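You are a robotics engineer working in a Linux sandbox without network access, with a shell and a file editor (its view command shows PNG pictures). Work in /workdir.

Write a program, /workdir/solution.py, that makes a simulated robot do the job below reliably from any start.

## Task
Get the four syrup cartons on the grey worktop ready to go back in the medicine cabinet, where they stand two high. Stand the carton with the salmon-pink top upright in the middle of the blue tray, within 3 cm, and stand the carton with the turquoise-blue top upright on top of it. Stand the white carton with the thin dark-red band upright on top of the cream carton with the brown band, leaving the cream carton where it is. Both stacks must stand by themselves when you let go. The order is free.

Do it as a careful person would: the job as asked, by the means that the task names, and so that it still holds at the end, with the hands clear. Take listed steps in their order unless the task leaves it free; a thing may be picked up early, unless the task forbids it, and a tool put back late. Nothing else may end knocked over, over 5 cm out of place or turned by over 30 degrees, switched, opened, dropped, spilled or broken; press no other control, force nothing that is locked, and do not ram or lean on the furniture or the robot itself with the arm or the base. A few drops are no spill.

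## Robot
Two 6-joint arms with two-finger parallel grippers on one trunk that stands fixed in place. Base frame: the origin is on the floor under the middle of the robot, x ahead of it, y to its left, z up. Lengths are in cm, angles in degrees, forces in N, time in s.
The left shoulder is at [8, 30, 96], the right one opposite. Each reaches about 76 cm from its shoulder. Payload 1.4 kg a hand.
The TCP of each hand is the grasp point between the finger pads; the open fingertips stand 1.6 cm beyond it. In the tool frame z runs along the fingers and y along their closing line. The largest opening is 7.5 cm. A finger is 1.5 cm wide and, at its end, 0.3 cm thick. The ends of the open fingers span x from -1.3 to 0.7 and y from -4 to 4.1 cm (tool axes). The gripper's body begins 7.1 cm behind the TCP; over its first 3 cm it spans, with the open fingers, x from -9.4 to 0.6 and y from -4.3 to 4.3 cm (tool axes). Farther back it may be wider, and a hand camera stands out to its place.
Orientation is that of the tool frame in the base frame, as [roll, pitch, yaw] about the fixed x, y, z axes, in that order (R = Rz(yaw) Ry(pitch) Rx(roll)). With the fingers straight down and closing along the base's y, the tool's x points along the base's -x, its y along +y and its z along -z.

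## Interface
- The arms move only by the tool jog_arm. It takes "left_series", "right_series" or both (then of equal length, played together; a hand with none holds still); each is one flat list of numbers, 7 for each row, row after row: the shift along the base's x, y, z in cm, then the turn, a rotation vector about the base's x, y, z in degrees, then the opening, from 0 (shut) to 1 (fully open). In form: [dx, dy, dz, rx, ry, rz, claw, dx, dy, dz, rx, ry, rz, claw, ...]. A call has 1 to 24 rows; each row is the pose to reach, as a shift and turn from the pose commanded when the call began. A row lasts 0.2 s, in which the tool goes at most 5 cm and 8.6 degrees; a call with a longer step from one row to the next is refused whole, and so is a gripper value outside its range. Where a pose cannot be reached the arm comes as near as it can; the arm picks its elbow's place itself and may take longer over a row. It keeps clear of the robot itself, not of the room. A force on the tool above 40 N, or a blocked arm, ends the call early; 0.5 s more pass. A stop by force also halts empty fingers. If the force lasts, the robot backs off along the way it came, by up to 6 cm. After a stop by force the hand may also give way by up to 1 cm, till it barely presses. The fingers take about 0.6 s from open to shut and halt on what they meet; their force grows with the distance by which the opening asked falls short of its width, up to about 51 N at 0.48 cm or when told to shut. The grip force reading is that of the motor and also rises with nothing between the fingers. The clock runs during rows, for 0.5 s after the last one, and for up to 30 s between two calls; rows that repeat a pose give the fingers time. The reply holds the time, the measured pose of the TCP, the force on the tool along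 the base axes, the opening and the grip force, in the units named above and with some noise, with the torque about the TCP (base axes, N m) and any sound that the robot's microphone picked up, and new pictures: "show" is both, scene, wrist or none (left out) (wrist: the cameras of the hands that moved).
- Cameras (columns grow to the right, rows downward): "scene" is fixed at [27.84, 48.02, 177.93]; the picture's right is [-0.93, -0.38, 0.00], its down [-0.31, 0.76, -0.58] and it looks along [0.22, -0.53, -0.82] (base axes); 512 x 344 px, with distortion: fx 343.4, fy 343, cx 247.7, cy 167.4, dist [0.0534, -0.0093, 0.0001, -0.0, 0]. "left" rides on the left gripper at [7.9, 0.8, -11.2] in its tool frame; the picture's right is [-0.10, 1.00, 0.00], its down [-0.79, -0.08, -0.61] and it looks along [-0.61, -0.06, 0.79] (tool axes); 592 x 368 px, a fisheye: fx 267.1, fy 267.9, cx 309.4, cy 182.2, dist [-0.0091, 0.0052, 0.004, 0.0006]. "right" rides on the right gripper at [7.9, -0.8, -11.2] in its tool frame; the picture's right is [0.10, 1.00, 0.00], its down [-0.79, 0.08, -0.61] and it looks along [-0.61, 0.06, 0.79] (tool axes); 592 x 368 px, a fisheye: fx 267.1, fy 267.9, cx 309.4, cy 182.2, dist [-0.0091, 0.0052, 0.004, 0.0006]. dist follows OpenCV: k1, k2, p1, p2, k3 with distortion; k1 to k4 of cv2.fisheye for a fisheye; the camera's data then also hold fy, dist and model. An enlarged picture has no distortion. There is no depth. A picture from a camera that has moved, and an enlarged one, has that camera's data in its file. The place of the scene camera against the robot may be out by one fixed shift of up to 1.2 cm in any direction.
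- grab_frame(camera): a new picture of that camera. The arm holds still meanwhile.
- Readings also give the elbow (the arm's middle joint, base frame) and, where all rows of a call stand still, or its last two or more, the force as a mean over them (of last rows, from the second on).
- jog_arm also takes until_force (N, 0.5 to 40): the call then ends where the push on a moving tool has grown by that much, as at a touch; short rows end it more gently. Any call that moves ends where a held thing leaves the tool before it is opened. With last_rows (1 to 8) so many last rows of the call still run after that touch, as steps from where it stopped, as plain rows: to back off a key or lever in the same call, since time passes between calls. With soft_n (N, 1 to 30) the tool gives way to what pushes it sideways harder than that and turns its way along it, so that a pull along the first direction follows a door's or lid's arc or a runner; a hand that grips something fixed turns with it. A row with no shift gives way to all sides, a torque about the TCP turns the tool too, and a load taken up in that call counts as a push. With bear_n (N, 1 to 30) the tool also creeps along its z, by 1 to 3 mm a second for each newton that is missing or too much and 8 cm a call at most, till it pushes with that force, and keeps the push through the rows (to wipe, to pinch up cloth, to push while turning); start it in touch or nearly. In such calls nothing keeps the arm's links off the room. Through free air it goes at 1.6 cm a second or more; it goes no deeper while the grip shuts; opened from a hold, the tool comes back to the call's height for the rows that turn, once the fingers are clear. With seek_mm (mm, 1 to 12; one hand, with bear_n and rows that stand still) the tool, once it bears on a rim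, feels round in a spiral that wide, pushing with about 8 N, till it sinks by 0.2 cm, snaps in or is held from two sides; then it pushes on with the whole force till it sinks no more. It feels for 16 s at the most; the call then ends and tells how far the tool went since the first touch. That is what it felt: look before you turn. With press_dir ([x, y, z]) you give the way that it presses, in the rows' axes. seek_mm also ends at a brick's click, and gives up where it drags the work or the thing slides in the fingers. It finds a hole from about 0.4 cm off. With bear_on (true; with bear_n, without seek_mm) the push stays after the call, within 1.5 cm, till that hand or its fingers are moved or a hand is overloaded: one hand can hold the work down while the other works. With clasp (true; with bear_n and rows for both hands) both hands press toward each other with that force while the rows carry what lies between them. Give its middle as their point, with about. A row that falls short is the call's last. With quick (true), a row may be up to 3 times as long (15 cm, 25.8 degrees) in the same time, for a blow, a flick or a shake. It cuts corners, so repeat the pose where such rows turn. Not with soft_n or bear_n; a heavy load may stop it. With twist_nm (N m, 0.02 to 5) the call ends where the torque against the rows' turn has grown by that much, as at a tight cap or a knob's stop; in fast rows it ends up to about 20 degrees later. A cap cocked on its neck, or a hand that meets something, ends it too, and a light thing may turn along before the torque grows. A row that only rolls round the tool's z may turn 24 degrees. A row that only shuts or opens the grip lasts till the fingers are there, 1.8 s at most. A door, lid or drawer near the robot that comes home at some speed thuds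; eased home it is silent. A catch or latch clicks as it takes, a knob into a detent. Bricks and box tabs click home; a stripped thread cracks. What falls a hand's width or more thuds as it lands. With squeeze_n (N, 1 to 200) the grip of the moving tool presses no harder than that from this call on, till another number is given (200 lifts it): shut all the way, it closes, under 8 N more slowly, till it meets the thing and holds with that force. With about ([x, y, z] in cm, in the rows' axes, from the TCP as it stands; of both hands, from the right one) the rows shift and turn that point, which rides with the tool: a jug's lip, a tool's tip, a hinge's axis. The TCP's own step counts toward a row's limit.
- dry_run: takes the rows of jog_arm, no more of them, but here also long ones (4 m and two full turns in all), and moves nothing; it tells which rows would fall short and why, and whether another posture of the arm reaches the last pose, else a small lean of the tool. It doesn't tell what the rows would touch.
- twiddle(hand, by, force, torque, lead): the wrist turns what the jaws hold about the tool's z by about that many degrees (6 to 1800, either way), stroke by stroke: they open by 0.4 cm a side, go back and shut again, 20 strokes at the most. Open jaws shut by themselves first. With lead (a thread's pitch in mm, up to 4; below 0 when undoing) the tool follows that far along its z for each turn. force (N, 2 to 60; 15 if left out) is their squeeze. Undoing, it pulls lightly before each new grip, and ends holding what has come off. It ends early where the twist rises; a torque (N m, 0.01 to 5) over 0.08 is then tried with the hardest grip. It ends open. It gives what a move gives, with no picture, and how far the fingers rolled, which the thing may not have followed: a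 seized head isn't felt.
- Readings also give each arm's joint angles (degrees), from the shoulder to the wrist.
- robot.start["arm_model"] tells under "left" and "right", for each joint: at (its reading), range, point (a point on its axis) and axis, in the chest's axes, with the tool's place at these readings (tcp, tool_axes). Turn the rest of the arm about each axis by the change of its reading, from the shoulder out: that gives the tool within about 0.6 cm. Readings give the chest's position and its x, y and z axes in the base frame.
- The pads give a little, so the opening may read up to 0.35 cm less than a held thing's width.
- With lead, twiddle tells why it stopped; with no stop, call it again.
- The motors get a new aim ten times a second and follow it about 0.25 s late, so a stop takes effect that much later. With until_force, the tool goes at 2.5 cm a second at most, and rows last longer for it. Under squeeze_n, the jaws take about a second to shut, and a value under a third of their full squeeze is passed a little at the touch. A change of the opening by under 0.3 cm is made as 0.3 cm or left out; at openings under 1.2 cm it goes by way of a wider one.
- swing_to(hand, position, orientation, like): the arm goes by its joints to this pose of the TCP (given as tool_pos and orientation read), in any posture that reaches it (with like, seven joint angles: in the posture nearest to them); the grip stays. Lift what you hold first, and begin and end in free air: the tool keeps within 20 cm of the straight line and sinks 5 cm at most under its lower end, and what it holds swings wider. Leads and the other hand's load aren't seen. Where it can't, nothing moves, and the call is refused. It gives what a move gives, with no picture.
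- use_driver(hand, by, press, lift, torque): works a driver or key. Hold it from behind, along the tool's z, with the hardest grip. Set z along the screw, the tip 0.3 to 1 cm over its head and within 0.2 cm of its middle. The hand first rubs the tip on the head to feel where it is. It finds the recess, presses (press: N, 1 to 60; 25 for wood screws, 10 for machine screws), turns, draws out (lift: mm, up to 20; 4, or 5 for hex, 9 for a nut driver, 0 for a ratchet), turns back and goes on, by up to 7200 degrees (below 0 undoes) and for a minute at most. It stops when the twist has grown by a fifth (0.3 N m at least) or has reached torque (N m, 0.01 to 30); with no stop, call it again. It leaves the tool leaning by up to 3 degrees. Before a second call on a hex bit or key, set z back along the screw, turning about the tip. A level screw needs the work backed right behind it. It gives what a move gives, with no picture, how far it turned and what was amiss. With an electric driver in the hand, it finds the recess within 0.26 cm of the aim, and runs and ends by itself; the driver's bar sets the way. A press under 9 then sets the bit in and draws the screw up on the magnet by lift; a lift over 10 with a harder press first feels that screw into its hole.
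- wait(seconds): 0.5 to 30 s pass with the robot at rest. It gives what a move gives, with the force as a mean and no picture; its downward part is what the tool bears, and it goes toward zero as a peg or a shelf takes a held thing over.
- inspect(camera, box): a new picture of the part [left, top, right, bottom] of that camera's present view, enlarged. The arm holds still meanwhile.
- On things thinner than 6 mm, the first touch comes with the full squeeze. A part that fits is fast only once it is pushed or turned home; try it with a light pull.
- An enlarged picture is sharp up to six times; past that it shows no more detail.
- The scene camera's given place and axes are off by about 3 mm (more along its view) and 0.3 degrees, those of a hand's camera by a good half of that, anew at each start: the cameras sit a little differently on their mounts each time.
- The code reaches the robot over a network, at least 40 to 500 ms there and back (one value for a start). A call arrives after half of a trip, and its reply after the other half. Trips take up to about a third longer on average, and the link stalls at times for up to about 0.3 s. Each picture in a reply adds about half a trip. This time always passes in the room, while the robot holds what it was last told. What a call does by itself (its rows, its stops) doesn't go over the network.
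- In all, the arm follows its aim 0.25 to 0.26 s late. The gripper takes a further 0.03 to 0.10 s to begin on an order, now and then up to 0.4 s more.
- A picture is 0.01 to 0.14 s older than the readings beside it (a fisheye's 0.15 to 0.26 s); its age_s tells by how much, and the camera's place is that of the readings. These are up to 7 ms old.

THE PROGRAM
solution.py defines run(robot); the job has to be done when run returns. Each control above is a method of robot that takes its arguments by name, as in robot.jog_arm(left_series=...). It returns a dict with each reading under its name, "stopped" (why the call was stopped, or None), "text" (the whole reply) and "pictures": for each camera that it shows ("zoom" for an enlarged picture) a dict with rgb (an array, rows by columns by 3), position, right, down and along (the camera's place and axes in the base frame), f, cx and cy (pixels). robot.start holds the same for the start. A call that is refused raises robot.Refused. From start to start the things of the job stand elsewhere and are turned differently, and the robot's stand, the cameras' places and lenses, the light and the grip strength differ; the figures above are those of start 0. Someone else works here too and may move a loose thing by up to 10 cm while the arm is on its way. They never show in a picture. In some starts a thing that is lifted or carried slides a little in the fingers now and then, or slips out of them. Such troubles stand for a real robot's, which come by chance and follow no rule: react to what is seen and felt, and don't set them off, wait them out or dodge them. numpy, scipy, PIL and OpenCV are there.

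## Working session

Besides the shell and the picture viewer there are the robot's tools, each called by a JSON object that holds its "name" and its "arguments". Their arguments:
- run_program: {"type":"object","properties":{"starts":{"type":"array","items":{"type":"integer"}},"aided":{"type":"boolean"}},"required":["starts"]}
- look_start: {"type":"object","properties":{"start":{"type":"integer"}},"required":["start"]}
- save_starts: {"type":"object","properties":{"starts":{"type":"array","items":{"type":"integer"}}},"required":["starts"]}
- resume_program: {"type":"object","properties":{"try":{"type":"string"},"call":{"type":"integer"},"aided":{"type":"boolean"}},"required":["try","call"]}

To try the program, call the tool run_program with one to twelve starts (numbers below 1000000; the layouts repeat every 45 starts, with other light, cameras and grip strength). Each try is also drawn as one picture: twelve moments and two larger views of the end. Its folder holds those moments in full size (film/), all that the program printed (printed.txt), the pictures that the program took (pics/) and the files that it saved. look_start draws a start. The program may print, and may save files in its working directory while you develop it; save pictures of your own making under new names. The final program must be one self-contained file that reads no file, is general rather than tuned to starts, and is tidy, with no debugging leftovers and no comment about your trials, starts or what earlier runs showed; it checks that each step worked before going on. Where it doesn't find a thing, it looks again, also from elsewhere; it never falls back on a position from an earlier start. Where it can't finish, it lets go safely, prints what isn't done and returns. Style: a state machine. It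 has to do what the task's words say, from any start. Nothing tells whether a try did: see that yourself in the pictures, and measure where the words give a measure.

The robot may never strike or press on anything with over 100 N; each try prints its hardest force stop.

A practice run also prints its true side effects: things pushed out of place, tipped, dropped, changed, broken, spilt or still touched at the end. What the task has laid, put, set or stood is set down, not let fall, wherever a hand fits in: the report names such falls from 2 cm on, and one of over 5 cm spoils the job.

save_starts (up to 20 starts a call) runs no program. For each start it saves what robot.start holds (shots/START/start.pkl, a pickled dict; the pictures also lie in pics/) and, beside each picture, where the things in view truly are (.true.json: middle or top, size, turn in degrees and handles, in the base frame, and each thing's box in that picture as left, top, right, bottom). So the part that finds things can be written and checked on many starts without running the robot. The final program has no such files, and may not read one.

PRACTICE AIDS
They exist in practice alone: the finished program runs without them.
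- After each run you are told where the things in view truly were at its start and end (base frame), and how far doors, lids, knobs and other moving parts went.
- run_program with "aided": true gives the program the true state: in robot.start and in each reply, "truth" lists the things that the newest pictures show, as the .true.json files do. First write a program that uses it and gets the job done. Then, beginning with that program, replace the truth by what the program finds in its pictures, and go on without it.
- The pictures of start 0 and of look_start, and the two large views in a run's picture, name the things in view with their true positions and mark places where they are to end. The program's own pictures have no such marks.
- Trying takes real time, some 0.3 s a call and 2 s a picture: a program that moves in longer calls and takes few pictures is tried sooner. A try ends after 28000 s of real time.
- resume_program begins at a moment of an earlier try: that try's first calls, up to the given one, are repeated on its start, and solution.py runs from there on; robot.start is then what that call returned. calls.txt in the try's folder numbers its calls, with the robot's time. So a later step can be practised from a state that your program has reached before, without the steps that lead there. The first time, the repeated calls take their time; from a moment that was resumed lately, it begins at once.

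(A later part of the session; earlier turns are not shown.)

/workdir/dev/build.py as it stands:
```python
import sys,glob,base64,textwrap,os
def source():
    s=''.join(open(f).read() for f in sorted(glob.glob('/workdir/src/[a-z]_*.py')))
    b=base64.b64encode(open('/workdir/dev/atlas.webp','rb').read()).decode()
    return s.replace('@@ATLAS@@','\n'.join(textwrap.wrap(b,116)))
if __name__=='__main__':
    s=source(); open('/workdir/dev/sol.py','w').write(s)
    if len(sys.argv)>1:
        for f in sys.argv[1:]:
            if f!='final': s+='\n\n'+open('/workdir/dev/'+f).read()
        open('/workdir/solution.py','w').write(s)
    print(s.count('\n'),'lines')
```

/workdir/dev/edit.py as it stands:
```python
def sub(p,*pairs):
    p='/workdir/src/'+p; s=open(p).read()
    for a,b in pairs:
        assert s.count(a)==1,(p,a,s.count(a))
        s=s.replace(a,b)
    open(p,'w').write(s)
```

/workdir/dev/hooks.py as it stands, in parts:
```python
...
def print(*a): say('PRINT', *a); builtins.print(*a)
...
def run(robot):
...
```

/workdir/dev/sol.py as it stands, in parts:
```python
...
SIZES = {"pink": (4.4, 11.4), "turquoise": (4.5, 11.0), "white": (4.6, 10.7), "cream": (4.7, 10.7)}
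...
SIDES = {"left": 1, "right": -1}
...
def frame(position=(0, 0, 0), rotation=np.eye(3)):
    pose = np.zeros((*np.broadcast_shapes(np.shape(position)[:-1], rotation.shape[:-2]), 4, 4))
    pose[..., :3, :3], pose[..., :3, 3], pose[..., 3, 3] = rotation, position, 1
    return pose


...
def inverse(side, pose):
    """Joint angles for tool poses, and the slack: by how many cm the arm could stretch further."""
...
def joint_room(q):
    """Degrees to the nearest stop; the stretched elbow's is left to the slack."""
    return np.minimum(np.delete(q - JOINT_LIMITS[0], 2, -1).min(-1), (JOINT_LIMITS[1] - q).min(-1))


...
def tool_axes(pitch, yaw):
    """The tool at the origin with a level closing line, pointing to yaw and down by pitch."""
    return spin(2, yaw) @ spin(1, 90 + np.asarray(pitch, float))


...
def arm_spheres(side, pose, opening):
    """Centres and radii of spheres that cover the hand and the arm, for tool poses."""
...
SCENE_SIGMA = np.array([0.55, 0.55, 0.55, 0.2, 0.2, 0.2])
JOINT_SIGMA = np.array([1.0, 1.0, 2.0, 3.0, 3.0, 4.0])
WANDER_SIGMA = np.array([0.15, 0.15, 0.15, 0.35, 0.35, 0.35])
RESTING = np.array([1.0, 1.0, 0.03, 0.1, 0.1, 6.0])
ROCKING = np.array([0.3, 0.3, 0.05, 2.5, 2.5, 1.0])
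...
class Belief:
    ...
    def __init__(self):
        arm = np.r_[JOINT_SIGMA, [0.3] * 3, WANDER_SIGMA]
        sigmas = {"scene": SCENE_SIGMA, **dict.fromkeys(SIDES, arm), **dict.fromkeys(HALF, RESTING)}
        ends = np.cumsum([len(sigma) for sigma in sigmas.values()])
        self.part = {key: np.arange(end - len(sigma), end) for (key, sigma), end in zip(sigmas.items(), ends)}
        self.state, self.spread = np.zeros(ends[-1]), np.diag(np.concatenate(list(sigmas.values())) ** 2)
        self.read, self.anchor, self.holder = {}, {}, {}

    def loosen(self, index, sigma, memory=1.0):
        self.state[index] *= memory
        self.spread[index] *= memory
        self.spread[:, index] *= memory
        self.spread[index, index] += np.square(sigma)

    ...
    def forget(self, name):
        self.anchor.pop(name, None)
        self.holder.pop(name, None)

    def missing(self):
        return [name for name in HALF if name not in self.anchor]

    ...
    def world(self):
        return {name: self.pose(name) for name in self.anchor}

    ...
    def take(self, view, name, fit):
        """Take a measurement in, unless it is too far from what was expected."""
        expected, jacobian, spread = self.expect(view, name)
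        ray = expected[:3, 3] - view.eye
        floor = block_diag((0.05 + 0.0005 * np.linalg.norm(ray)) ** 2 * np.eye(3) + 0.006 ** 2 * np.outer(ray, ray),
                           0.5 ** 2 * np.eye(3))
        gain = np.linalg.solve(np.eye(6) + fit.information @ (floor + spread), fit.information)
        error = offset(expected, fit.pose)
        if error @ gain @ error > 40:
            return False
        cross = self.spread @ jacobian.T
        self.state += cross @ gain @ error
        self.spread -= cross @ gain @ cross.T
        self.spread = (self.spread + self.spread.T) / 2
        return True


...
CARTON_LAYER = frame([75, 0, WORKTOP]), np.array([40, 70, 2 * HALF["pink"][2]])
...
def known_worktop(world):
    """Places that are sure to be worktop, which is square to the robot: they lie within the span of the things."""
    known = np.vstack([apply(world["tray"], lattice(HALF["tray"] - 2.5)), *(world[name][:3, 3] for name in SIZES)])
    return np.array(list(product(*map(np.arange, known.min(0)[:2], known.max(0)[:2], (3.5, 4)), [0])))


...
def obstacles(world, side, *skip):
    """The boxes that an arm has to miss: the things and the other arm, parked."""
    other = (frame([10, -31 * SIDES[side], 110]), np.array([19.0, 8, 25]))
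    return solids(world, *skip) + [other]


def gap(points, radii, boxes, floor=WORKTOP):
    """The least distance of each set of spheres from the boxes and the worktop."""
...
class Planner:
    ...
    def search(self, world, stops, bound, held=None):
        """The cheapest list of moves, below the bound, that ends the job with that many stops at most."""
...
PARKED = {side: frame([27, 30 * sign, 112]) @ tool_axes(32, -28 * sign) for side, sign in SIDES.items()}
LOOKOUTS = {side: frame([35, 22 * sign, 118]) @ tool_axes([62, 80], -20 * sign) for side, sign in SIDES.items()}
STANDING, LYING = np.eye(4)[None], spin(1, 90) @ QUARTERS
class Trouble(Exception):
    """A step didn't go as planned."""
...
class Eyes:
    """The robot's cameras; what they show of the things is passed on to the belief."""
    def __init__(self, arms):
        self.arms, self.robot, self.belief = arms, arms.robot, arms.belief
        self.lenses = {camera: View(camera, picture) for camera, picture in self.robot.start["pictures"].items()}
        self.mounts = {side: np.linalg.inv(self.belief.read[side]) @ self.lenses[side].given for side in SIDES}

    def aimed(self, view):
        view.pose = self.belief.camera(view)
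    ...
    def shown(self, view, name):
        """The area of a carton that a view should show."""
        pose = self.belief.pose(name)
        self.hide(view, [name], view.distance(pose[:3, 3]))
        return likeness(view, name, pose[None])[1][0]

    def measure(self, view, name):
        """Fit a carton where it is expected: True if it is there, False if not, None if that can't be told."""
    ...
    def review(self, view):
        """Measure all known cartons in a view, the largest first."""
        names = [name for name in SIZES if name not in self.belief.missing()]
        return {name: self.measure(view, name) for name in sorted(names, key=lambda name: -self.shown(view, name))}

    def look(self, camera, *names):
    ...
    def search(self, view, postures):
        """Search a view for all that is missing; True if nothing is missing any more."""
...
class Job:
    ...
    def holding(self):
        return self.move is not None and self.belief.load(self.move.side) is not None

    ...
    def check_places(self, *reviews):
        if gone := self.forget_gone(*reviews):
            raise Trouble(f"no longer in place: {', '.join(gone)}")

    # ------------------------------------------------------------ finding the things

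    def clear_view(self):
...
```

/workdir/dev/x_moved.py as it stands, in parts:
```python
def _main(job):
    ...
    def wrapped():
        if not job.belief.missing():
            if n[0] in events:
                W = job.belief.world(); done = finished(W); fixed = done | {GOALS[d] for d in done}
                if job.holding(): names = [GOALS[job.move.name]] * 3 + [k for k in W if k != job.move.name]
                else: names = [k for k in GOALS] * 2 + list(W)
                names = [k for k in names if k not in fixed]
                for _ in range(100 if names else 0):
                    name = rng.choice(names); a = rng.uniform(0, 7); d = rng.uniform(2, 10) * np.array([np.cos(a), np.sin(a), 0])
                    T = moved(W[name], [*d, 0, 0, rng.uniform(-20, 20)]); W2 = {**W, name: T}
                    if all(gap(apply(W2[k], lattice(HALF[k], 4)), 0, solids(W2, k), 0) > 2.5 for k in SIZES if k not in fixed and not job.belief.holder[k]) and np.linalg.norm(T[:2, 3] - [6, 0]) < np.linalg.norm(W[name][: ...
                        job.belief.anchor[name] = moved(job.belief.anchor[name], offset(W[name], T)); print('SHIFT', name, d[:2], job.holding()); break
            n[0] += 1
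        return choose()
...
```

```bash
cd /workdir/dev; sed -n '1,100p' ../runs/027_start239/log.txt | cut -c1-230 | sed 's/  */ /g'
```

```text
== clear_view 
 #1 t3.6 l 14r d[-4.12 -0.00 16.62] -> [ 35.57 29.95 105.12] err[-0.12 -0.06 -0.09] 0.9deg sl11.35 F[ 1.90 -0.80 2.20] o7.49 g0.1 
 #2 t7.4 l 14r d[-8.57 0.05 6.88] -> [ 27.32 30.15 112.16] err[0.32 0.15 0.16] 0.7deg sl17.22 F[ 1.10 -0.80 -0.10] o7.49 g0.1 
 #3 t13.2 r 24r d[-3.63 0.10 23.57] -> [ 27.03 -30.10 112.19] err[ 0.03 -0.10 0.19] 0.5deg sl17.07 F[1.40 1.30 1.50] o7.49 g0.0 
== survey 
 #4 grab_frame {'camera': 'scene'}
 tray scene True q1.00 [ 70.66 -14.58] innov[ 0.00 0.00 -0.00 -0.00 0.00 0.00] sd[1.20 1.17 0.62] T err[-0.34 0.52]
 #5 inspect {'camera': 'scene', 'box': [140, 142, 261, 223]}
 identify scene pink at[ 52.60 -31.20 92.70] tilt0 True q0.79/39 q0.38/18 q0.49/22 q0.03/1 innov[ 0.03 0.00 -0.15 -0.04 0.31 -0.00] sd[2.08 2.07 0.65] T err[-0.26 0.46 -0.00]
 #6 inspect {'camera': 'scene', 'box': [177, 144, 297, 224]}
 identify scene turquoise at[ 44.20 -26.80 92.50] tilt0 True q0.69/35 q0.11/5 q0.10/4 q0.06/3 innov[ 0.00 -0.01 -0.13 0.11 0.01 -0.00] sd[2.07 2.07 0.36] T err[-0.33 0.41 -0.00]
 #7 inspect {'camera': 'scene', 'box': [219, 246, 363, 344]}
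 identify scene white at[51.80 13.20 92.35] tilt0 True q0.86/27 q0.48/16 q0.06/2 q0.48/16 innov[ 0.02 -0.01 -0.44 0.14 0.21 0.00] sd[2.06 2.06 0.28] T err[-0.34 0.44 0.05]
 #8 inspect {'camera': 'scene', 'box': [184, 180, 304, 261]}
 identify scene cream at[ 49.00 -13.20 92.35] tilt0 True q0.88/32 q0.51/19 q0.22/9 q0.51/19 innov[ 0.02 0.04 -0.05 -0.47 0.25 0.00] sd[2.06 2.06 0.24] T err[-0.36 0.34 0.05]
 #9 grab_frame {'camera': 'left'}
 left cream True q0.43/19 q0.64/27 innov[ 1.52 0.97 -0.02 -0.97 0.81 1.96] sd[2.62 2.72 3.14] T err[-0.30 0.37 0.05]
 left turquoise True q0.71/36 innov[ 0.21 -0.05 0.02 -0.02 -0.25 -0.60] sd[0.39 0.49 0.26] T err[-0.25 0.32 0.00]
 left white True q0.67/22 innov[-0.03 -0.27 0.12 0.14 0.15 0.35] sd[0.48 0.41 0.28] T err[-0.23 0.17 0.05]
 left pink True q0.74/29 innov[ 0.08 0.08 0.01 0.10 0.32 -0.04] sd[0.27 0.30 0.15] T err[-0.13 0.09 0.00]
 #10 grab_frame {'camera': 'right'}
 right cream True q0.68/35 innov[ 0.56 -0.20 0.86 -0.92 -0.87 0.98] sd[2.04 2.70 2.52] T err[-0.18 0.09 0.04]
 right pink True q0.67/29 innov[ 0.00 -0.03 -0.05 0.39 -0.07 -0.66] sd[0.35 0.27 0.22] T err[-0.09 0.05 0.00]
 right white True q0.85/37 innov[ 0.01 -0.06 -0.05 0.09 0.07 -0.01] sd[0.33 0.19 0.21] T err[-0.20 0.14 0.05]
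 right turquoise True q0.77/20 innov[-0.03 -0.05 0.00 -0.13 0.23 0.23] sd[0.20 0.18 0.11] T err[-0.13 0.06 0.00]
PRINT SHIFT turquoise [0.18 5.89] False
== choose 
 PLAN pi r c1 p32 s0.0 b4.5 l0 tray[ 70.88 -14.78] | tu r c3 p25 s0.0 b4.5 l0 pink[ 70.88 -14.78] | wh l c1 p32 s0.0 b4.5 l0 cream[ 49.30 -13.28] 7.1s [0.03 0.14]
== approach pink
 route clear 4.2 top 112 0.1s
 #11 t34.7 r 15r d[26.13 -1.78 -8.16] -> [ 52.69 -31.75 103.94] err[-0.47 0.13 -0.09] 0.8deg sl10.89 F[-4.30 0.30 -1.90] o7.49 g0.0 
 #12 grab_frame {'camera': 'right'}
 right turquoise True q0.04/1 q0.29/5 innov[-0.73 -2.05 -1.79 -0.32 2.00 -0.63] sd[0.36 0.52 0.43] T err[-0.32 6.27 -0.00]
 right white False q0.17/5 q0.17/5 T err[-0.40 0.31 0.05]
 right pink None q0.00/0 q0.00/0 T err[-0.44 0.36 0.00]
 right cream False q0.01/0 q0.01/0 T err[-0.51 0.43 0.05]
 #13 inspect {'camera': 'scene', 'box': [149, 148, 252, 217]}
 scene pink True q0.80/39 innov[-0.01 0.03 0.05 -0.05 0.25 0.21] sd[0.13 0.22 0.18] T err[-0.44 0.36 0.00]
 scene turquoise False q0.04/1 q0.04/1 T err[-0.31 6.27 -0.00]
 scene cream True q0.97/14 innov[ 0.02 -0.11 -0.04 -0.49 0.26 -0.09] sd[0.11 0.19 0.17] T err[-0.48 0.44 0.05]
 #14 inspect {'camera': 'left', 'box': [118, 71, 224, 136]}
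 left cream True q0.82/39 innov[ 0.15 -0.16 0.06 0.03 0.27 -0.81] sd[0.14 0.19 0.09] T err[-0.42 0.42 0.06]
 left turquoise False q0.02/1 q0.02/1 T err[-0.25 6.28 -0.01]
 left pink True q0.83/12 innov[ 0.16 -0.12 -0.00 0.06 0.37 -0.17] sd[0.14 0.18 0.10] T err[-0.35 0.36 0.00]
 #15 inspect {'camera': 'scene', 'box': [45, 144, 342, 344]}
 scene pink True q0.74/35 innov[-0.01 -0.07 0.03 0.11 0.08 0.06] sd[0.10 0.20 0.16] T err[-0.35 0.35 0.00]
 scene cream True q0.83/28 innov[ 0.02 -0.08 0.00 -0.24 0.31 -0.35] sd[0.10 0.17 0.15] T err[-0.41 0.40 0.06]
 scene white True q0.76/24 innov[-0.01 0.04 -0.05 0.03 0.13 -0.02] sd[0.12 0.15 0.16] T err[-0.32 0.32 0.04]
 scene turquoise False q0.03/1 q0.03/1 T err[-0.24 6.26 -0.01]
 tray scene True q1.00 [ 70.65 -14.74] innov[ 0.02 -0.05 0.00 -0.00 -0.00 0.37] sd[0.18 0.46 0.15] T err[-0.36 0.39]
 #16 t41.5 r 4r d[0.00 0.00 0.00] -> [ 52.72 -31.74 103.97] err[0.03 0.01 0.03] 0.1deg sl10.90 F[-3.90 0.20 -1.70] o7.49 g0.0 
 #17 t44.3 r 8r d[-0.05 -1.80 -3.35] -> [ 53.12 -33.36 101.22] err[0.45 0.18 0.60] 0.8deg sl11.80 F[-0.60 0.10 1.50] o7.49 g0.0 
 #18 t46.0 r 4r d[-0.44 -0.17 -0.58] -> [ 52.68 -33.70 100.28] err[ 0.00 -0.17 -0.36] 0.2deg sl12.14 F[2.60 0.40 0.30] o7.49 g0.0 
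 #19 grab_frame {'camera': 'right'}
 right turquoise False q0.12/3 q0.12/3 T err[-0.24 6.26 -0.01]
 right pink False q0.00/0 q0.00/0 T err[-0.34 0.35 0.00]
 right cream False q0.01/0 q0.01/0 T err[-0.40 0.40 0.06]
 right white False q0.05/1 q0.05/1 T err[-0.32 0.32 0.04]
 #20 inspect {'camera': 'scene', 'box': [149, 148, 252, 217]}
 scene pink True q0.77/37 innov[-0.01 0.06 0.04 -0.05 0.16 0.14] sd[0.09 0.17 0.14] T err[-0.35 0.35 0.01]
 scene turquoise False q0.04/1 q0.04/1 T err[-0.24 6.26 -0.01]
 scene cream True q0.96/14 innov[-0.00 -0.06 -0.05 -0.39 0.27 0.14] sd[0.08 0.15 0.13] T err[-0.39 0.40 0.06]
 #21 inspect {'camera': 'scene', 'box': [195, 162, 300, 232]}
 scene pink True q0.80/30 innov[ 0.01 0.11 0.09 -0.12 0.16 0.05] sd[0.08 0.16 0.13] T err[-0.34 0.36 0.01]
 scene turquoise False q0.01/0 q0.01/0 T err[-0.24 6.27 -0.01]
 scene cream True q0.92/25 innov[-0.05 -0.17 -0.13 -0.42 0.20 0.21] sd[0.08 0.14 0.12] T err[-0.39 0.41 0.06]
 #22 inspect {'camera': 'scene', 'box': [229, 261, 352, 344]}
 scene white True q0.85/27 innov[-0.04 0.04 -0.03 0.09 0.21 -0.12] sd[0.09 0.12 0.14] T err[-0.32 0.34 0.04]
 #23 inspect {'camera': 'scene', 'box': [192, 187, 294, 255]}
 scene cream True q0.87/32 innov[-0.05 -0.14 -0.10 -0.27 0.26 0.01] sd[0.07 0.13 0.12] T err[-0.38 0.41 0.06]
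 scene pink True q0.77/14 innov[-0.08 -0.15 -0.12 -0.47 0.22 0.05] sd[0.07 0.14 0.11] T err[-0.34 0.37 0.01]
 scene turquoise False q0.00/0 q0.00/0 T err[-0.23 6.28 -0.01]
TROUBLE no longer in place: turquoise
PRINT Setback: no longer in place: turquoise.
== recover pink
 #24 t54.1 r 7r d[ 0.13 -0.04 5.00] -> [ 52.70 -33.61 104.80] err[-0.11 0.13 -0.48] 0.4deg sl9.24 F[-3.20 1.80 -2.20] o7.49 g0.0 
== survey pink
 #25 grab_frame {'camera': 'scene'}
 scene pink True q0.55/26 innov[ 0.03 -0.03 0.03 0.33 0.28 -0.12] sd[0.07 0.14 0.11] T err[-0.33 0.37 0.01]
 scene cream True q0.74/25 innov[ 0.01 -0.06 0.03 -0.06 0.35 0.10] sd[0.07 0.12 0.11] T err[-0.38 0.41 0.06]
 scene white True q0.76/23 innov[ 0.03 -0.02 0.07 -0.14 0.08 0.07] sd[0.08 0.10 0.12] T err[-0.31 0.33 0.04]
 #26 inspect {'camera': 'scene', 'box': [180, 144, 297, 223]}
 identify scene turquoise at[ 43.80 -26.80 92.50] tilt0 True q0.85/35 q0.13/5 q0.27/10 q0.03/1 innov[-0.01 -0.01 -0.03 0.10 -0.13 0.00] sd[2.02 2.02 0.11] T err[-0.37 0.42 -0.00]
 #27 grab_frame {'camera': 'left'}
 left cream True q0.66/29 innov[-0.02 -0.01 0.00 -0.10 -0.24 0.00] sd[0.11 0.15 0.08] T err[-0.39 0.40 0.06]
 left turquoise True q0.71/36 innov[-0.05 -0.02 -0.02 -0.08 -0.04 -0.44] sd[0.17 0.23 0.08] T err[-0.40 0.40 -0.00]
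 left white True q0.69/23 innov[-0.06 -0.05 0.04 -0.07 -0.10 -0.16] sd[0.16 0.13 0.10] T err[-0.32 0.31 0.04]
 left pink True q0.75/29 innov[-0.02 0.00 -0.05 -0.03 0.18 -0.04] sd[0.10 0.14 0.08] T err[-0.34 0.36 0.01]
 #28 grab_frame {'camera': 'right'}
 right white False q0.11/4 q0.10/3 T err[-0.32 0.31 0.04]
 right cream False q0.01/0 q0.01/0 T err[-0.38 0.40 0.06]
 right turquoise None q0.07/0 q0.07/0 T err[-0.39 0.40 -0.00]
 right pink None q0.00/0 q0.00/0 T err[-0.34 0.36 0.01]
 #29 inspect {'camera': 'scene', 'box': [229, 261, 352, 344]}
 scene white True q0.85/27 innov[-0.03 0.05 -0.03 0.11 0.17 -0.08] sd[0.07 0.10 0.12] T err[-0.32 0.32 0.04]
 #30 inspect {'camera': 'scene', 'box': [192, 187, 294, 255]}
 scene cream True q0.87/32 innov[-0.05 -0.12 -0.10 -0.25 0.23 0.01] sd[0.06 0.11 0.10] T err[-0.37 0.40 0.06]
 scene pink True q0.77/14 innov[-0.08 -0.13 -0.11 -0.45 0.19 0.04] sd[0.06 0.13 0.10] T err[-0.33 0.36 0.01]
 scene turquoise True q0.82/11 innov[-0.05 -0.13 -0.10 0.02 -0.07 -0.01] sd[0.10 0.17 0.10] T err[-0.38 0.39 -0.00]
== choose pink
```

```bash
cd /workdir/dev; ls ../runs/027_start239/pics | head -60 | tr '\n' ' '; cat ../src/c_vision.py | cut -c1-150 | grep -v '^[A-Za-z0-9+/=]\{60,\}'
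```

```text
000_left.json 000_left.png 000_right.json 000_right.png 000_scene.json 000_scene.png 006_scene.json 006_scene.png 007_zoom.json 007_zoom.png 008_zoom.json 008_zoom.png 009_zoom.json 009_zoom.png 011_zoom.json 011_zoom.png 012_left.json 012_left.png 013_right.json 013_right.png 016_right.json 016_right.png 017_zoom.json 017_zoom.png 018_zoom.json 018_zoom.png 019_zoom.json 019_zoom.png 024_right.json 024_right.png 025_zoom.json 025_zoom.png 027_zoom.json 027_zoom.png 028_zoom.json 028_zoom.png 029_zoom.json 029_zoom.png 032_scene.json 032_scene.png 033_zoom.json 033_zoom.png 034_left.json 034_left.png 035_right.json 035_right.png 036_zoom.json 036_zoom.png 037_zoom.json 037_zoom.png 041_right.json 041_right.png 042_zoom.json 042_zoom.png 043_zoom.json 043_zoom.png 044_zoom.json 044_zoom.png 048_right.json 048_right.png 

# ---------------------------------------------------------------- vision

TEXELS = 12
FIELD = np.array([[27.0, -58.0], [96.0, 36.0]])
RANDOM = np.random.default_rng(0)
PRINT_SHEET = """
@@ATLAS@@
"""


def opponent(rgb):
    """Log brightness and two log colour contrasts: a change of light only adds to them."""
    return np.log(rgb.astype(np.float32) + 10) @ np.float32([[0.33, 1, -0.5], [0.34, -1, -0.5], [0.33, 0, 1]])


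def blur(image, sigma):
    return cv2.GaussianBlur(image, (0, 0), sigma, borderType=cv2.BORDER_CONSTANT)


class View:
    """A picture with its camera's pose and a mask of the pixels that nothing hides."""

    def __init__(self, camera, picture):
        axes = np.column_stack([picture["right"], picture["down"], picture["along"]])
        self.camera, self.picture = camera, picture
        self.pose = self.given = frame(picture["position"], Rotation.from_matrix(axes).as_matrix())
        self.image = opponent(picture["rgb"])
        tints = self.image[::4, ::4, 1:].reshape(-1, 2)
        self.image[..., 1:] -= np.median([(0, 0), *tints[np.abs(tints).max(1) < 0.3]], axis=0)
        self.smoothed = {0: self.image}
        self.cover([], [])

    @property
    def eye(self):
        return self.pose[:3, 3]

    def distance(self, points):
        return np.linalg.norm(points - self.eye, axis=-1)

    def pixels(self, points):
        lens = self.picture
        local = (points - self.eye).astype(np.float32) @ self.pose[:3, :3].astype(np.float32)
        radius = np.hypot(local[..., 0], local[..., 1]) + 1e-6
        if lens.get("model") == "fisheye":
            ray, terms = np.minimum(np.arctan2(radius, local[..., 2]), 1.5), lens["dist"][3::-1]
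        else:
            ray, terms = np.minimum(radius / np.maximum(local[..., 2], 1e-3), 2), lens.get("dist", [0, 0])[1::-1]
        scale = ray * np.polyval(np.float32([*terms, 1]), ray * ray) / radius
        focal, centre = np.float32([[lens["f"], lens.get("fy", lens["f"])], [lens["cx"], lens["cy"]]])
        return local[..., :2] * scale[..., None] * focal + centre

    def cover(self, spheres, boxes, depth=np.inf):
        """Mask the picture's rim and the spheres and boxes that are nearer than depth."""
        height, width = self.image.shape[:2]
        self.free = np.pad(np.ones((height - 4, width - 4), np.uint8), 2)
        if self.picture.get("model") == "fisheye":
            rows, columns = np.ogrid[:height, :width]
            self.free &= np.hypot(columns - self.picture["cx"], rows - self.picture["cy"]) < 1.08 * self.picture["f"]
        for centres, radii in spheres:
            ahead = (centres - self.eye) @ self.pose[:3, 2]
            near = (self.distance(centres) < depth) & (ahead > radii + 3)
            sizes = (radii + 0.3) * self.picture["f"] / self.distance(centres)
            for spot, size in zip(self.pixels(centres)[near], sizes[near]):
                cv2.circle(self.free, spot.astype(int).tolist(), int(size) + 1, 0, -1)
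        for pose, half in boxes:
            outline = apply(pose, lattice(half, 7))
            outline = outline[(outline - self.eye) @ self.pose[:3, 2] > 0.1]
            if self.distance(pose[:3, 3]) < depth and len(outline) > 2:
                cv2.fillConvexPoly(self.free, cv2.convexHull(self.pixels(outline).astype(np.int32)), 0)

    def sample(self, points, spacing):
        """Colours at a 2-D array of points, smoothed to suit their spacing, and which of them show."""
        spots = self.pixels(points)
        step = spacing * self.picture["f"] / self.distance(points[::3, ::3].mean((0, 1)))
        level = int(round(2 * np.log2(max(step, 1))))
        if level not in self.smoothed:
            self.smoothed[level] = cv2.GaussianBlur(self.image, (0, 0), 0.4 * 2 ** (level / 2))
        colours = cv2.remap(self.smoothed[level], spots, None, cv2.INTER_LINEAR)
        return colours, cv2.remap(self.free, spots, None, cv2.INTER_NEAREST) > 0


class Face:
    """One printed face of a carton: points on it, in the carton's frame, and their colours."""

    def __init__(self, half, normal, down, rgb):
        self.normal, self.down = np.array(normal, float), np.array(down, float)
        self.right = np.cross(self.normal, self.down)
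        self.centre = self.normal * half
        self.size = 2 * np.abs([self.right, self.down]) @ half
        self.pitch = self.size / rgb.shape[1::-1]
        across, along = np.meshgrid(*(np.arange(n) - (n - 1) / 2 for n in rgb.shape[1::-1]))
        points = self.centre + np.stack([across, along], -1) * self.pitch @ [self.right, self.down]
        self.points, self.colours = points[2:-2, 2:-2], opponent(rgb)[2:-2, 2:-2]

    def dots(self, spacing):
        shape = np.rint(self.size / spacing).astype(int).tolist()
        return [cv2.resize(a, shape, interpolation=cv2.INTER_AREA).reshape(-1, 3) for a in (self.points, self.colours)]

    def facing(self, pose, eye):
        axes = pose[..., :3, :3]
        return (unit(eye - pose[..., :3, 3] - axes @ self.centre) * (axes @ self.normal)).sum(-1)


def read_prints():
    """Each carton's faces, from a sheet that holds its side, back, front and top."""
    sheet = cv2.imdecode(np.frombuffer(base64.b64decode(PRINT_SHEET), np.uint8), cv2.IMREAD_COLOR)[..., ::-1]
    prints = {}
    for name, strip in zip(SIZES, np.split(sheet, len(SIZES), axis=1)):
        side, back, front, top = np.split(strip, 4, axis=1)
        walls = (((1, 0, 0), side), ((0, 1, 0), back), ((-1, 0, 0), side), ((0, -1, 0), front))
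        prints[name] = [Face(HALF[name], normal, -UP, rgb) for normal, rgb in walls]
        prints[name].append(Face(HALF[name], UP, (1, 0, 0), top[:top.shape[1]]))
    return prints


PRINTS = read_prints()


def proposals(view, name, rest):
    """Poses on the worktop, all lying like rest, whose upper face matches a plan of the picture."""
    step, found = 0.4, []
    face = max(PRINTS[name], key=lambda face: rest[2, :3] @ face.normal)
    grid = field(step)
    plan, free = view.sample(grid + UP * apply(rest, face.centre)[2], step)
    plan -= plan.mean((0, 1))
    points, colours = face.dots(step)
    colours -= colours.mean(0)
    contrast = (colours ** 2).sum(1).mean()
    for pose in spin(2, np.arange(0, 360, 12)) @ rest:
        cells = np.rint(apply(pose, points)[:, 1::-1] / step).astype(int)
        radius = np.abs(cells).max()
        kernel = np.zeros((2 * radius + 1, 2 * radius + 1, 4), np.float32)
        np.add.at(kernel, tuple(cells.T + radius), np.c_[colours, np.ones(len(cells))] / len(cells))
        match = sum(cv2.filter2D(plan[..., i], -1, kernel[..., i]) for i in range(3))
        variance = (cv2.filter2D(plan ** 2, -1, kernel[..., 3]) - cv2.filter2D(plan, -1, kernel[..., 3]) ** 2).sum(2)
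        score = match / np.sqrt(variance + 0.15 * contrast)
        score *= free & (score >= cv2.dilate(score, np.ones((3, 3))))
        found.append(frame(grid.reshape(-1, 3)[np.argsort(-score.ravel())[:100]]) @ pose)
    return np.concatenate(found)


def likeness(view, name, poses, spacing=0.5):
    """How well each pose explains the picture (at most 1), and the area in cm2 that it would show."""
    score, area = np.zeros((2, len(poses)))
    for face in PRINTS[name]:
        facing = face.facing(poses, view.eye)
        shown = facing > 0.2
        if not shown.any():
            continue
        points, colours = face.dots(spacing)
        seen, free = view.sample(apply(poses[shown], points), spacing)
        share = np.float32(free / (free.sum(1, keepdims=True) + 1e-6))[:, None]
        a, b = ((x - share @ x) * np.float32([1, 5, 5]) for x in (seen, colours))
        aa, bb, ab = ((share @ (x * y)).sum((1, 2)) for x, y in ((a, a), (b, b), (a, b)))
        tint = ((share @ (seen - colours))[:, 0, 1:] ** 2).sum(1)
        weight = facing[shown] * free.mean(1) * face.size.prod()
        score[shown] += weight * 2 * ab / (aa + bb + 15 * tint + 2e-3)
        area[shown] += weight
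    return score / (area + 10), area


def scatter(poses, spread, count):
    """Random poses round the given ones; spread is a covariance matrix."""
    steps = RANDOM.multivariate_normal(np.zeros(6), spread, (count, len(poses)))
    return np.concatenate([poses, moved(poses, steps).reshape(-1, 4, 4)])


def sift(view, name, poses, spread):
    """The best pose that random steps lead to from many."""
    for count, shrink in ((100, 1), (30, 0.25)):
        poses = scatter(poses[np.argsort(-likeness(view, name, poses)[0])[:count]], spread * shrink, 8)
    return poses[likeness(view, name, poses, 0.4)[0].argmax()]


def candidates(view, name, poses):
    """The likeliest few poses at separate places."""
    scores = likeness(view, name, poses)[0]
    poses, best = poses[np.argsort(-scores)[:np.sum(scores > 0.12)]], []
    while len(poses) and len(best) < 8:
        best.append(poses[0])
        poses = poses[np.linalg.norm(poses[:, :3, 3] - poses[0, :3, 3], axis=1) > 3.5]
    return best


@dataclass
class Fit:
    """A measured pose with its information matrix, the matched share and the matched area."""
    pose: np.ndarray
    information: np.ndarray
    slope: np.ndarray
    quality: float
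    area: float


def compare(view, name, pose, scale):
    """Hold a carton's print against the picture, in details of about the given size."""
    fit, total = Fit(pose, np.zeros((6, 6)), np.zeros(6), 0, 0), 1e-6
    fine, wide = scale * TEXELS, (2.5 * scale + 0.25) * TEXELS
    for face in PRINTS[name]:
        facing = face.facing(pose, view.eye)
        if facing < 0.2:
            continue
        points = apply(pose, face.points)
        seen, free = view.sample(points, 1 / TEXELS)
        if free.mean() < 0.08:
            continue
        mask = np.dstack([np.float32(free)] * 3)
        fine_mask, wide_mask = blur(mask, fine) + 1e-4, blur(mask, wide) + 1e-4
        a, b = (blur(x * mask, fine) / fine_mask - blur(x * mask, wide) / wide_mask for x in (seen, face.colours))
        products = np.dstack([(x * y).sum(2) for x, y in ((a, a), (b, b), (a, b))])
        aa, bb, ab = np.moveaxis(blur(products * mask, wide) / wide_mask, 2, 0)
        gain = np.sqrt((aa + 1e-5) / (bb + 1e-5))
        match = ab / np.sqrt((aa + 2e-5) * (bb + 2e-5)) * np.minimum(1, np.minimum(4 * gain, 2.5 / gain))
        match = np.clip(match, 0, 1) ** 2
        worth = free * bb / (bb + 3e-4) * face.pitch.prod() * facing
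        weight = worth * match / (1.08 - match) / (bb + 3e-4) / (12 * scale ** 2)
        down, right, normal = np.array([face.down, face.right, face.normal]) @ pose[:3, :3].T
        rise = (np.gradient(b, face.pitch[1], axis=0)[..., None] * down
                + np.gradient(b, face.pitch[0], axis=1)[..., None] * right)
        rays = points - view.eye
        rise -= rise @ (rays / (rays @ normal)[..., None])[..., None] * normal
        levers = np.radians(points - pose[:3, 3])[:, :, None]
        jacobian = np.concatenate([rise, np.cross(levers, rise)], -1).reshape(-1, 6)
        weighted = jacobian.T * np.repeat(weight.ravel(), 3)
        fit.information += weighted @ jacobian
        fit.slope += weighted @ (b - a / gain[..., None]).ravel()
        fit.area += (worth * match).sum()
        total += worth.sum()
    fit.quality = fit.area / total
    return fit


def refine(view, name, pose, expected, spread):
    """Fit a carton's pose from coarse to fine, drawn toward the expected one."""
    prior = np.linalg.inv(spread)
    pixel = view.distance(pose[:3, 3]) / view.picture["f"]
    for scale in [0.45, 0.25] + [scale for scale in (0.13, 0.07) if scale > 0.6 * pixel]:
        for _ in range(5):
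            fit = compare(view, name, pose, scale)
            step = np.linalg.solve(fit.information + prior, fit.slope - prior @ offset(expected, pose))
            size = np.abs(step * [1, 1, 1, 0.08, 0.08, 0.08]).max() / scale
            pose = moved(pose, step / max(1, size / 1.5))
            if size < 0.08:
                break
    return fit


def tray_outline():
    """Points round the tray's rim and foot, whose corners are rounded."""
    angles = np.radians(np.arange(7.5, 360, 15))
    way = np.stack([np.cos(angles), np.sin(angles), 0 * angles], 1)
    return np.concatenate([np.sign(way) * (HALF["tray"] - 0.9 - inset) + 0.9 * way + UP * height
                           for inset, height in ((0, 2.5), (0, 1), (0.55, -2.5))])


def fit_tray(view, expected=None):
    """Fit the tray to how far the blue patch reaches in each direction where nothing hides it."""
    blue = (view.image[..., 2] > 0.12) & (view.image[..., 2] - view.image[..., 1] > 0.5) & (view.free > 0)
    blue = cv2.morphologyEx(np.uint8(blue), cv2.MORPH_OPEN, np.ones((3, 3)))
    spots = field(1.0) + UP * (WORKTOP + HALF["tray"][2])
    _, patches = cv2.connectedComponents(cv2.dilate(blue, np.ones((5, 5))))
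    labels = cv2.remap(np.float32(patches * blue), view.pixels(spots), None, cv2.INTER_NEAREST).astype(int)
    areas = np.bincount(labels.ravel(), labels.ravel() > 0)
    if areas.max() < 150:
        return None
    angles = np.radians(np.arange(0, 360, 5))
    ways = np.array([np.cos(angles), np.sin(angles)])
    pixels = np.argwhere(np.isin(patches * blue, np.flatnonzero(areas > 60)))
    outermost = pixels[(pixels[:, ::-1] @ ways).argmax(0)]
    unhidden = cv2.erode(view.free, np.ones((7, 7)))[tuple(outermost.T)] > 0
    if unhidden.mean() < 0.5:
        return None
    ways, widths = ways[:, unhidden], (outermost[:, ::-1] * ways.T).sum(1)[unhidden] - 0.7
    centre, outline = spots[labels == areas.argmax()].mean(0), tray_outline()

    def placed(x):
        return frame([x[0], x[1], centre[2]]) @ spin(2, x[2])

    def misfit(x):
        error = (view.pixels(apply(placed(x), outline)) @ ways).max(0) - widths
        return error * view.distance(centre) / view.picture["f"]

    guesses = [[*centre[:2], yaw] for yaw in (0, 45, 90, 135)]
    if expected is not None:
        guesses.append([*expected[:2, 3], offset(np.eye(4), expected)[5]])
    best = min((least_squares(misfit, guess, loss="cauchy", f_scale=0.25, x_scale=[1, 1, 4], diff_step=1e-3)
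                for guess in guesses), key=lambda result: result.cost)
    best.x[2] += 180 * np.round((guesses[-1][2] - best.x[2]) / 180)
    information = np.zeros((6, 6))
    information[np.ix_([0, 1, 5], [0, 1, 5])] = 2 * best.jac.T @ best.jac
    return Fit(placed(best.x), information, np.zeros(6), np.mean(np.abs(best.fun) < 0.4), areas.max())


def field(step):
    """A grid of points over the part of the room where the worktop may be, at height zero."""
    x, y = np.meshgrid(*(np.arange(low, high, step) for low, high in FIELD.T))
    return np.dstack([x, y, np.zeros_like(x)])
```

```bash
cd /workdir/dev; cat > t_weak.py <<'E'
import re,glob,sys,numpy as np
rows=[];rev=[]
for f in sorted(sum([glob.glob(f'/workdir/runs/{p}_*/log.txt') for p in sys.argv[1:]],[])):
    state=None;cur=None
    for i,l in enumerate(open(f)):
        if l.startswith('=='): state=l.split()[1]
        if l.lstrip().startswith('#'):
            if cur and cur[3]: rev.append(cur)
            cur=[f.split('/')[3],i,state,[]]
        m=re.match(r'\s+(left|right|scene) (\w+) (True|False|None) (.*)',l)
        if not m: continue
        cam,name,res,rest=m.groups()
        if cur: cur[3].append((cam,name,res,'grip' in rest))
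        qs=[(float(a),float(b)) for a,b in re.findall(r'q([\d.]+)/(\d+)',rest)]
        if res=='True':
            q,a=max(qs,key=lambda x:x[0]*x[1])
            inn=np.array(re.search(r'innov\[([^]]*)\]',rest).group(1).split(),float); sd=np.array(re.search(r'sd\[([^]]*)\]',rest).group(1).split(),float)
            rows.append((q,a,np.abs(inn[:3]/np.hypot(sd,0.15)).max(),np.linalg.norm(inn[:3]),f.split('/')[3],i,cam,name,'grip' in rest,len(qs),qs[0][0],state))
print(len(rows))
for lo,hi in ((0,.33),(.33,.38),(.38,.45),(.45,.55),(.55,1.1)):
    r=[x for x in rows if lo<=x[0]<hi]; z=np.array([x[2] for x in r])
    print(lo,hi,len(r),np.percentile(z,[50,90,99,100]).round(1) if len(r) else '')
for x in rows:
    if x[0]<0.45 and x[2]>2.2: print(x)
print('reviews',len(rev))
for r in rev:
    F=sum(x[2]=='False' for x in r[3]);T=sum(x[2]=='True' for x in r[3])
    if r[3][0][0]!='scene' and F>T: print(r)
E
python t_weak.py 021 022 023 024 025 026 | cut -c1-220
```

```text
10556
0 0.33 9 [0.2 0.4 0.5 0.5]
0.33 0.38 31 [0.3 0.6 1.6 1.8]
0.38 0.45 92 [0.4 0.8 1.9 2.2]
0.45 0.55 492 [0.3 0.9 1.9 3.9]
0.55 1.1 9932 [0.4 0.9 1.9 4.6]
reviews 3790
['021_start91', 39, 'survey', [('left', 'cream', 'False', False), ('left', 'turquoise', 'False', False)]]
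['025_start211', 92, 'set_down', [('right', 'pink', 'False', True)]]
['026_start216', 99, 'set_down', [('right', 'pink', 'False', True)]]
```

```bash
cd /workdir/dev; cat > /tmp/e.py <<'E'
from edit import sub
sub('d_belief.py',
("RESTING = np.array([1.0, 1.0, 0.03","ARM_SIGMA = np.r_[JOINT_SIGMA, [0.3] * 3, WANDER_SIGMA]\nRESTING = np.array([1.0, 1.0, 0.03"),
("""        arm = np.r_[JOINT_SIGMA, [0.3] * 3, WANDER_SIGMA]
        sigmas = {"scene": SCENE_SIGMA, **dict.fromkeys(SIDES, arm),""","""        sigmas = {"scene": SCENE_SIGMA, **dict.fromkeys(SIDES, ARM_SIGMA),"""),
('"""Take a measurement in, unless it is too far from what was expected."""','"""Take a measurement in, unless it is too far from what was expected; a weak match has to be close."""'),
("if error @ gain @ error > 40:","if error @ gain @ error > (40 if fit.quality > 0.45 else 12):"))
sub('f_rig.py',
("LOOKOUTS = {side: frame([35, 22 * sign, 118]) @ tool_axes([62, 80], -20 * sign) for side, sign in SIDES.items()}",
 "LOOKOUTS = {side: frame([[32, 40 * sign, 107], [32, 14 * sign, 107]]) @ tool_axes(60, -15 * sign)\n            for side, sign in SIDES.items()}"),
("""@ self.lenses[side].given for side in SIDES}
""","""@ self.lenses[side].given for side in SIDES}
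        self.astray = dict.fromkeys(SIDES, False)
"""),
('''        """Measure all known cartons in a view, the largest first."""
        names = [name for name in SIZES if name not in self.belief.missing()]
        return {name: self.measure(view, name) for name in sorted(names, key=lambda name: -self.shown(view, name))}
''','''        """Measure all known cartons in a view, the largest first. A hand that misses most of them may be astray."""
        names = [name for name in SIZES if name not in self.belief.missing()]
        review = {name: self.measure(view, name) for name in sorted(names, key=lambda name: -self.shown(view, name))}
        if view.camera in SIDES:
            resting = [review[name] for name in names if not self.belief.holder[name]]
            self.astray[view.camera] = resting.count(False) > resting.count(True)
            self.belief.loosen(self.belief.part[view.camera], ARM_SIGMA * self.astray[view.camera])
        return review
'''))
sub('g_job.py',
("""            raise Trouble(f"no longer in place: {', '.join(gone)}")
""","""            raise Trouble(f"no longer in place: {', '.join(gone)}")
        if self.move and self.eyes.astray[self.move.side]:
            raise Trouble(f"the {self.move.side} hand isn't where it was thought to be")
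"""))
E
cp /tmp/e.py e_tmp.py; python e_tmp.py; rm e_tmp.py
python - <<'E'
import re
s=open('/workdir/dev/x_moved.py').read()
s=s.replace("            if n[0] in events:\n","            if job.worktop is None: job.worktop = known_worktop(job.belief.world())\n            if n[0] in events:\n")
open('/workdir/dev/x_moved.py','w').write(s)
E
python build.py hooks.py x_moved.py
cat > /tmp/t.py <<'E'
import sys; sys.path.insert(0,'/workdir/dev')
from sol import *
for s in SIDES:
    q,sl=inverse(s,LOOKOUTS[s]); print(q.round(),sl,joint_room(q),gap(*arm_spheres(s,LOOKOUTS[s],7.5),obstacles({},s)+[CARTON_LAYER]))
E
python /tmp/t.py; sed -n 25,48p ../runs/021_start91/log.txt | cut -c1-200
```

```text
1838 lines
[[ 27.  -9.  94.  72. -20.  38.]
 [-34.  -7.  93.  66.  10. -17.]] [12.09881864 11.72945994] [11.51679406 18.0724792 ] [7.19157476 7.19157476]
[[-27.  -9.  94.  72.  20. -38.]
 [ 34.  -7.  93.  66. -10.  17.]] [12.09881864 11.72945994] [11.51679406 18.0724792 ] [7.19157476 7.19157476]
     identify scene white at[64.60  5.20 92.35] tilt0 False q0.21/7 q0.06/2 q0.13/5 q0.15/5 
  #13 inspect {'camera': 'scene', 'box': [210, 194, 331, 275]}
     identify scene white at[ 58.20 -24.00  92.35] tilt0 False q0.07/2 q0.01/0 q0.01/0 q0.03/1 
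  #14 inspect {'camera': 'scene', 'box': [179, 88, 292, 164]}
     identify scene white at[67.40  7.60 92.35] tilt0 False q0.11/4 q0.06/2 q0.04/1 q0.03/1 
  #15 inspect {'camera': 'scene', 'box': [230, 168, 349, 248]}
     identify scene white at[ 65.40 -20.40  92.35] tilt0 False q0.12/4 q0.04/1 q0.15/6 q0.02/1 
  #16 inspect {'camera': 'scene', 'box': [219, 182, 346, 267]}
     identify scene white at[ 61.80 -23.20  92.35] tilt0 False q0.02/1 q0.01/0 q0.02/1 q0.05/2 
  #17 inspect {'camera': 'scene', 'box': [188, 185, 311, 267]}
     identify scene white at[ 55.40 -20.00  92.35] tilt0 False q0.03/1 q0.01/0 q0.02/1 q0.12/3 
  #18 inspect {'camera': 'scene', 'box': [122, 231, 242, 311]}
     identify scene white at[ 38.60 -22.40  92.35] tilt0 False q0.06/2 q0.01/0 q0.01/0 q0.03/1 
  #19 inspect {'camera': 'scene', 'box': [171, 129, 281, 204]}
     identify scene cream at[59.00 -3.20 92.35] tilt0 True q0.50/17 q0.40/13 q0.50/17 q0.08/3 innov[ 0.01  0.02 -0.58 -0.25  0.09  0.00] sd[2.07 2.06 0.41] T err[0.26 0.18 0.05]
  #20 grab_frame {'camera': 'left'}
     left cream False q0.05/2 q0.00/0  T err[0.26 0.18 0.05]
     left turquoise False q0.15/4 q0.11/3  T err[ 0.33  0.23 -0.00]
  #21 inspect {'camera': 'scene', 'box': [277, 231, 381, 300]}
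     scene turquoise True q0.92/30 innov[ 0.14  0.09 -0.33 -0.10 -0.01 -0.02] sd[0.17 0.14 0.34] T err[ 0.38  0.26 -0.00]
  #22 inspect {'camera': 'scene', 'box': [182, 136, 276, 199]}
     scene cream True q0.49/17 innov[ 0.09  0.16 -0.25 -0.16 -0.01 -0.02] sd[0.14 0.23 0.31] T err[0.31 0.28 0.05]
  #23 inspect {'camera': 'left', 'box': [122, 0, 307, 115]}
     identify left pink at[39.40  6.80 92.70] tilt0 False q0.01/0 q0.05/2 q0.02/1 q0.01/0 
```

```bash
cd /workdir/dev; cat > x_blind.py <<'E'
def _main(job):
    variant = int(job.eyes.lenses['scene'].image.sum()) % 4
    find = Eyes.find; state = dict(round=False, lost=None)
    if variant == 0: state['lost'] = 'white'
    if variant == 1: state['lost'] = 'cream'
    def find2(s, view, name, postures):
        if name == state['lost'] and not (state['round'] and variant != 3): return False
        return find(s, view, name, postures)
    Eyes.find = find2
    look_round = job.look_round
    def look_round2():
        state['round'] = True
        try: return look_round()
        finally: state['round'] = False
    job.look_round = look_round2
    choose = job.choose
    def choose2():
        if variant >= 2 and job.holding() and not state['lost']:
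            state['lost'] = 'cream' if job.move.name != 'white' else 'turquoise'; job.belief.forget(state['lost'])
        return choose()
    job.choose = choose2
    print('VARIANT', variant)
    job.run()
E
python build.py hooks.py x_blind.py
```

```text
1840 lines
```

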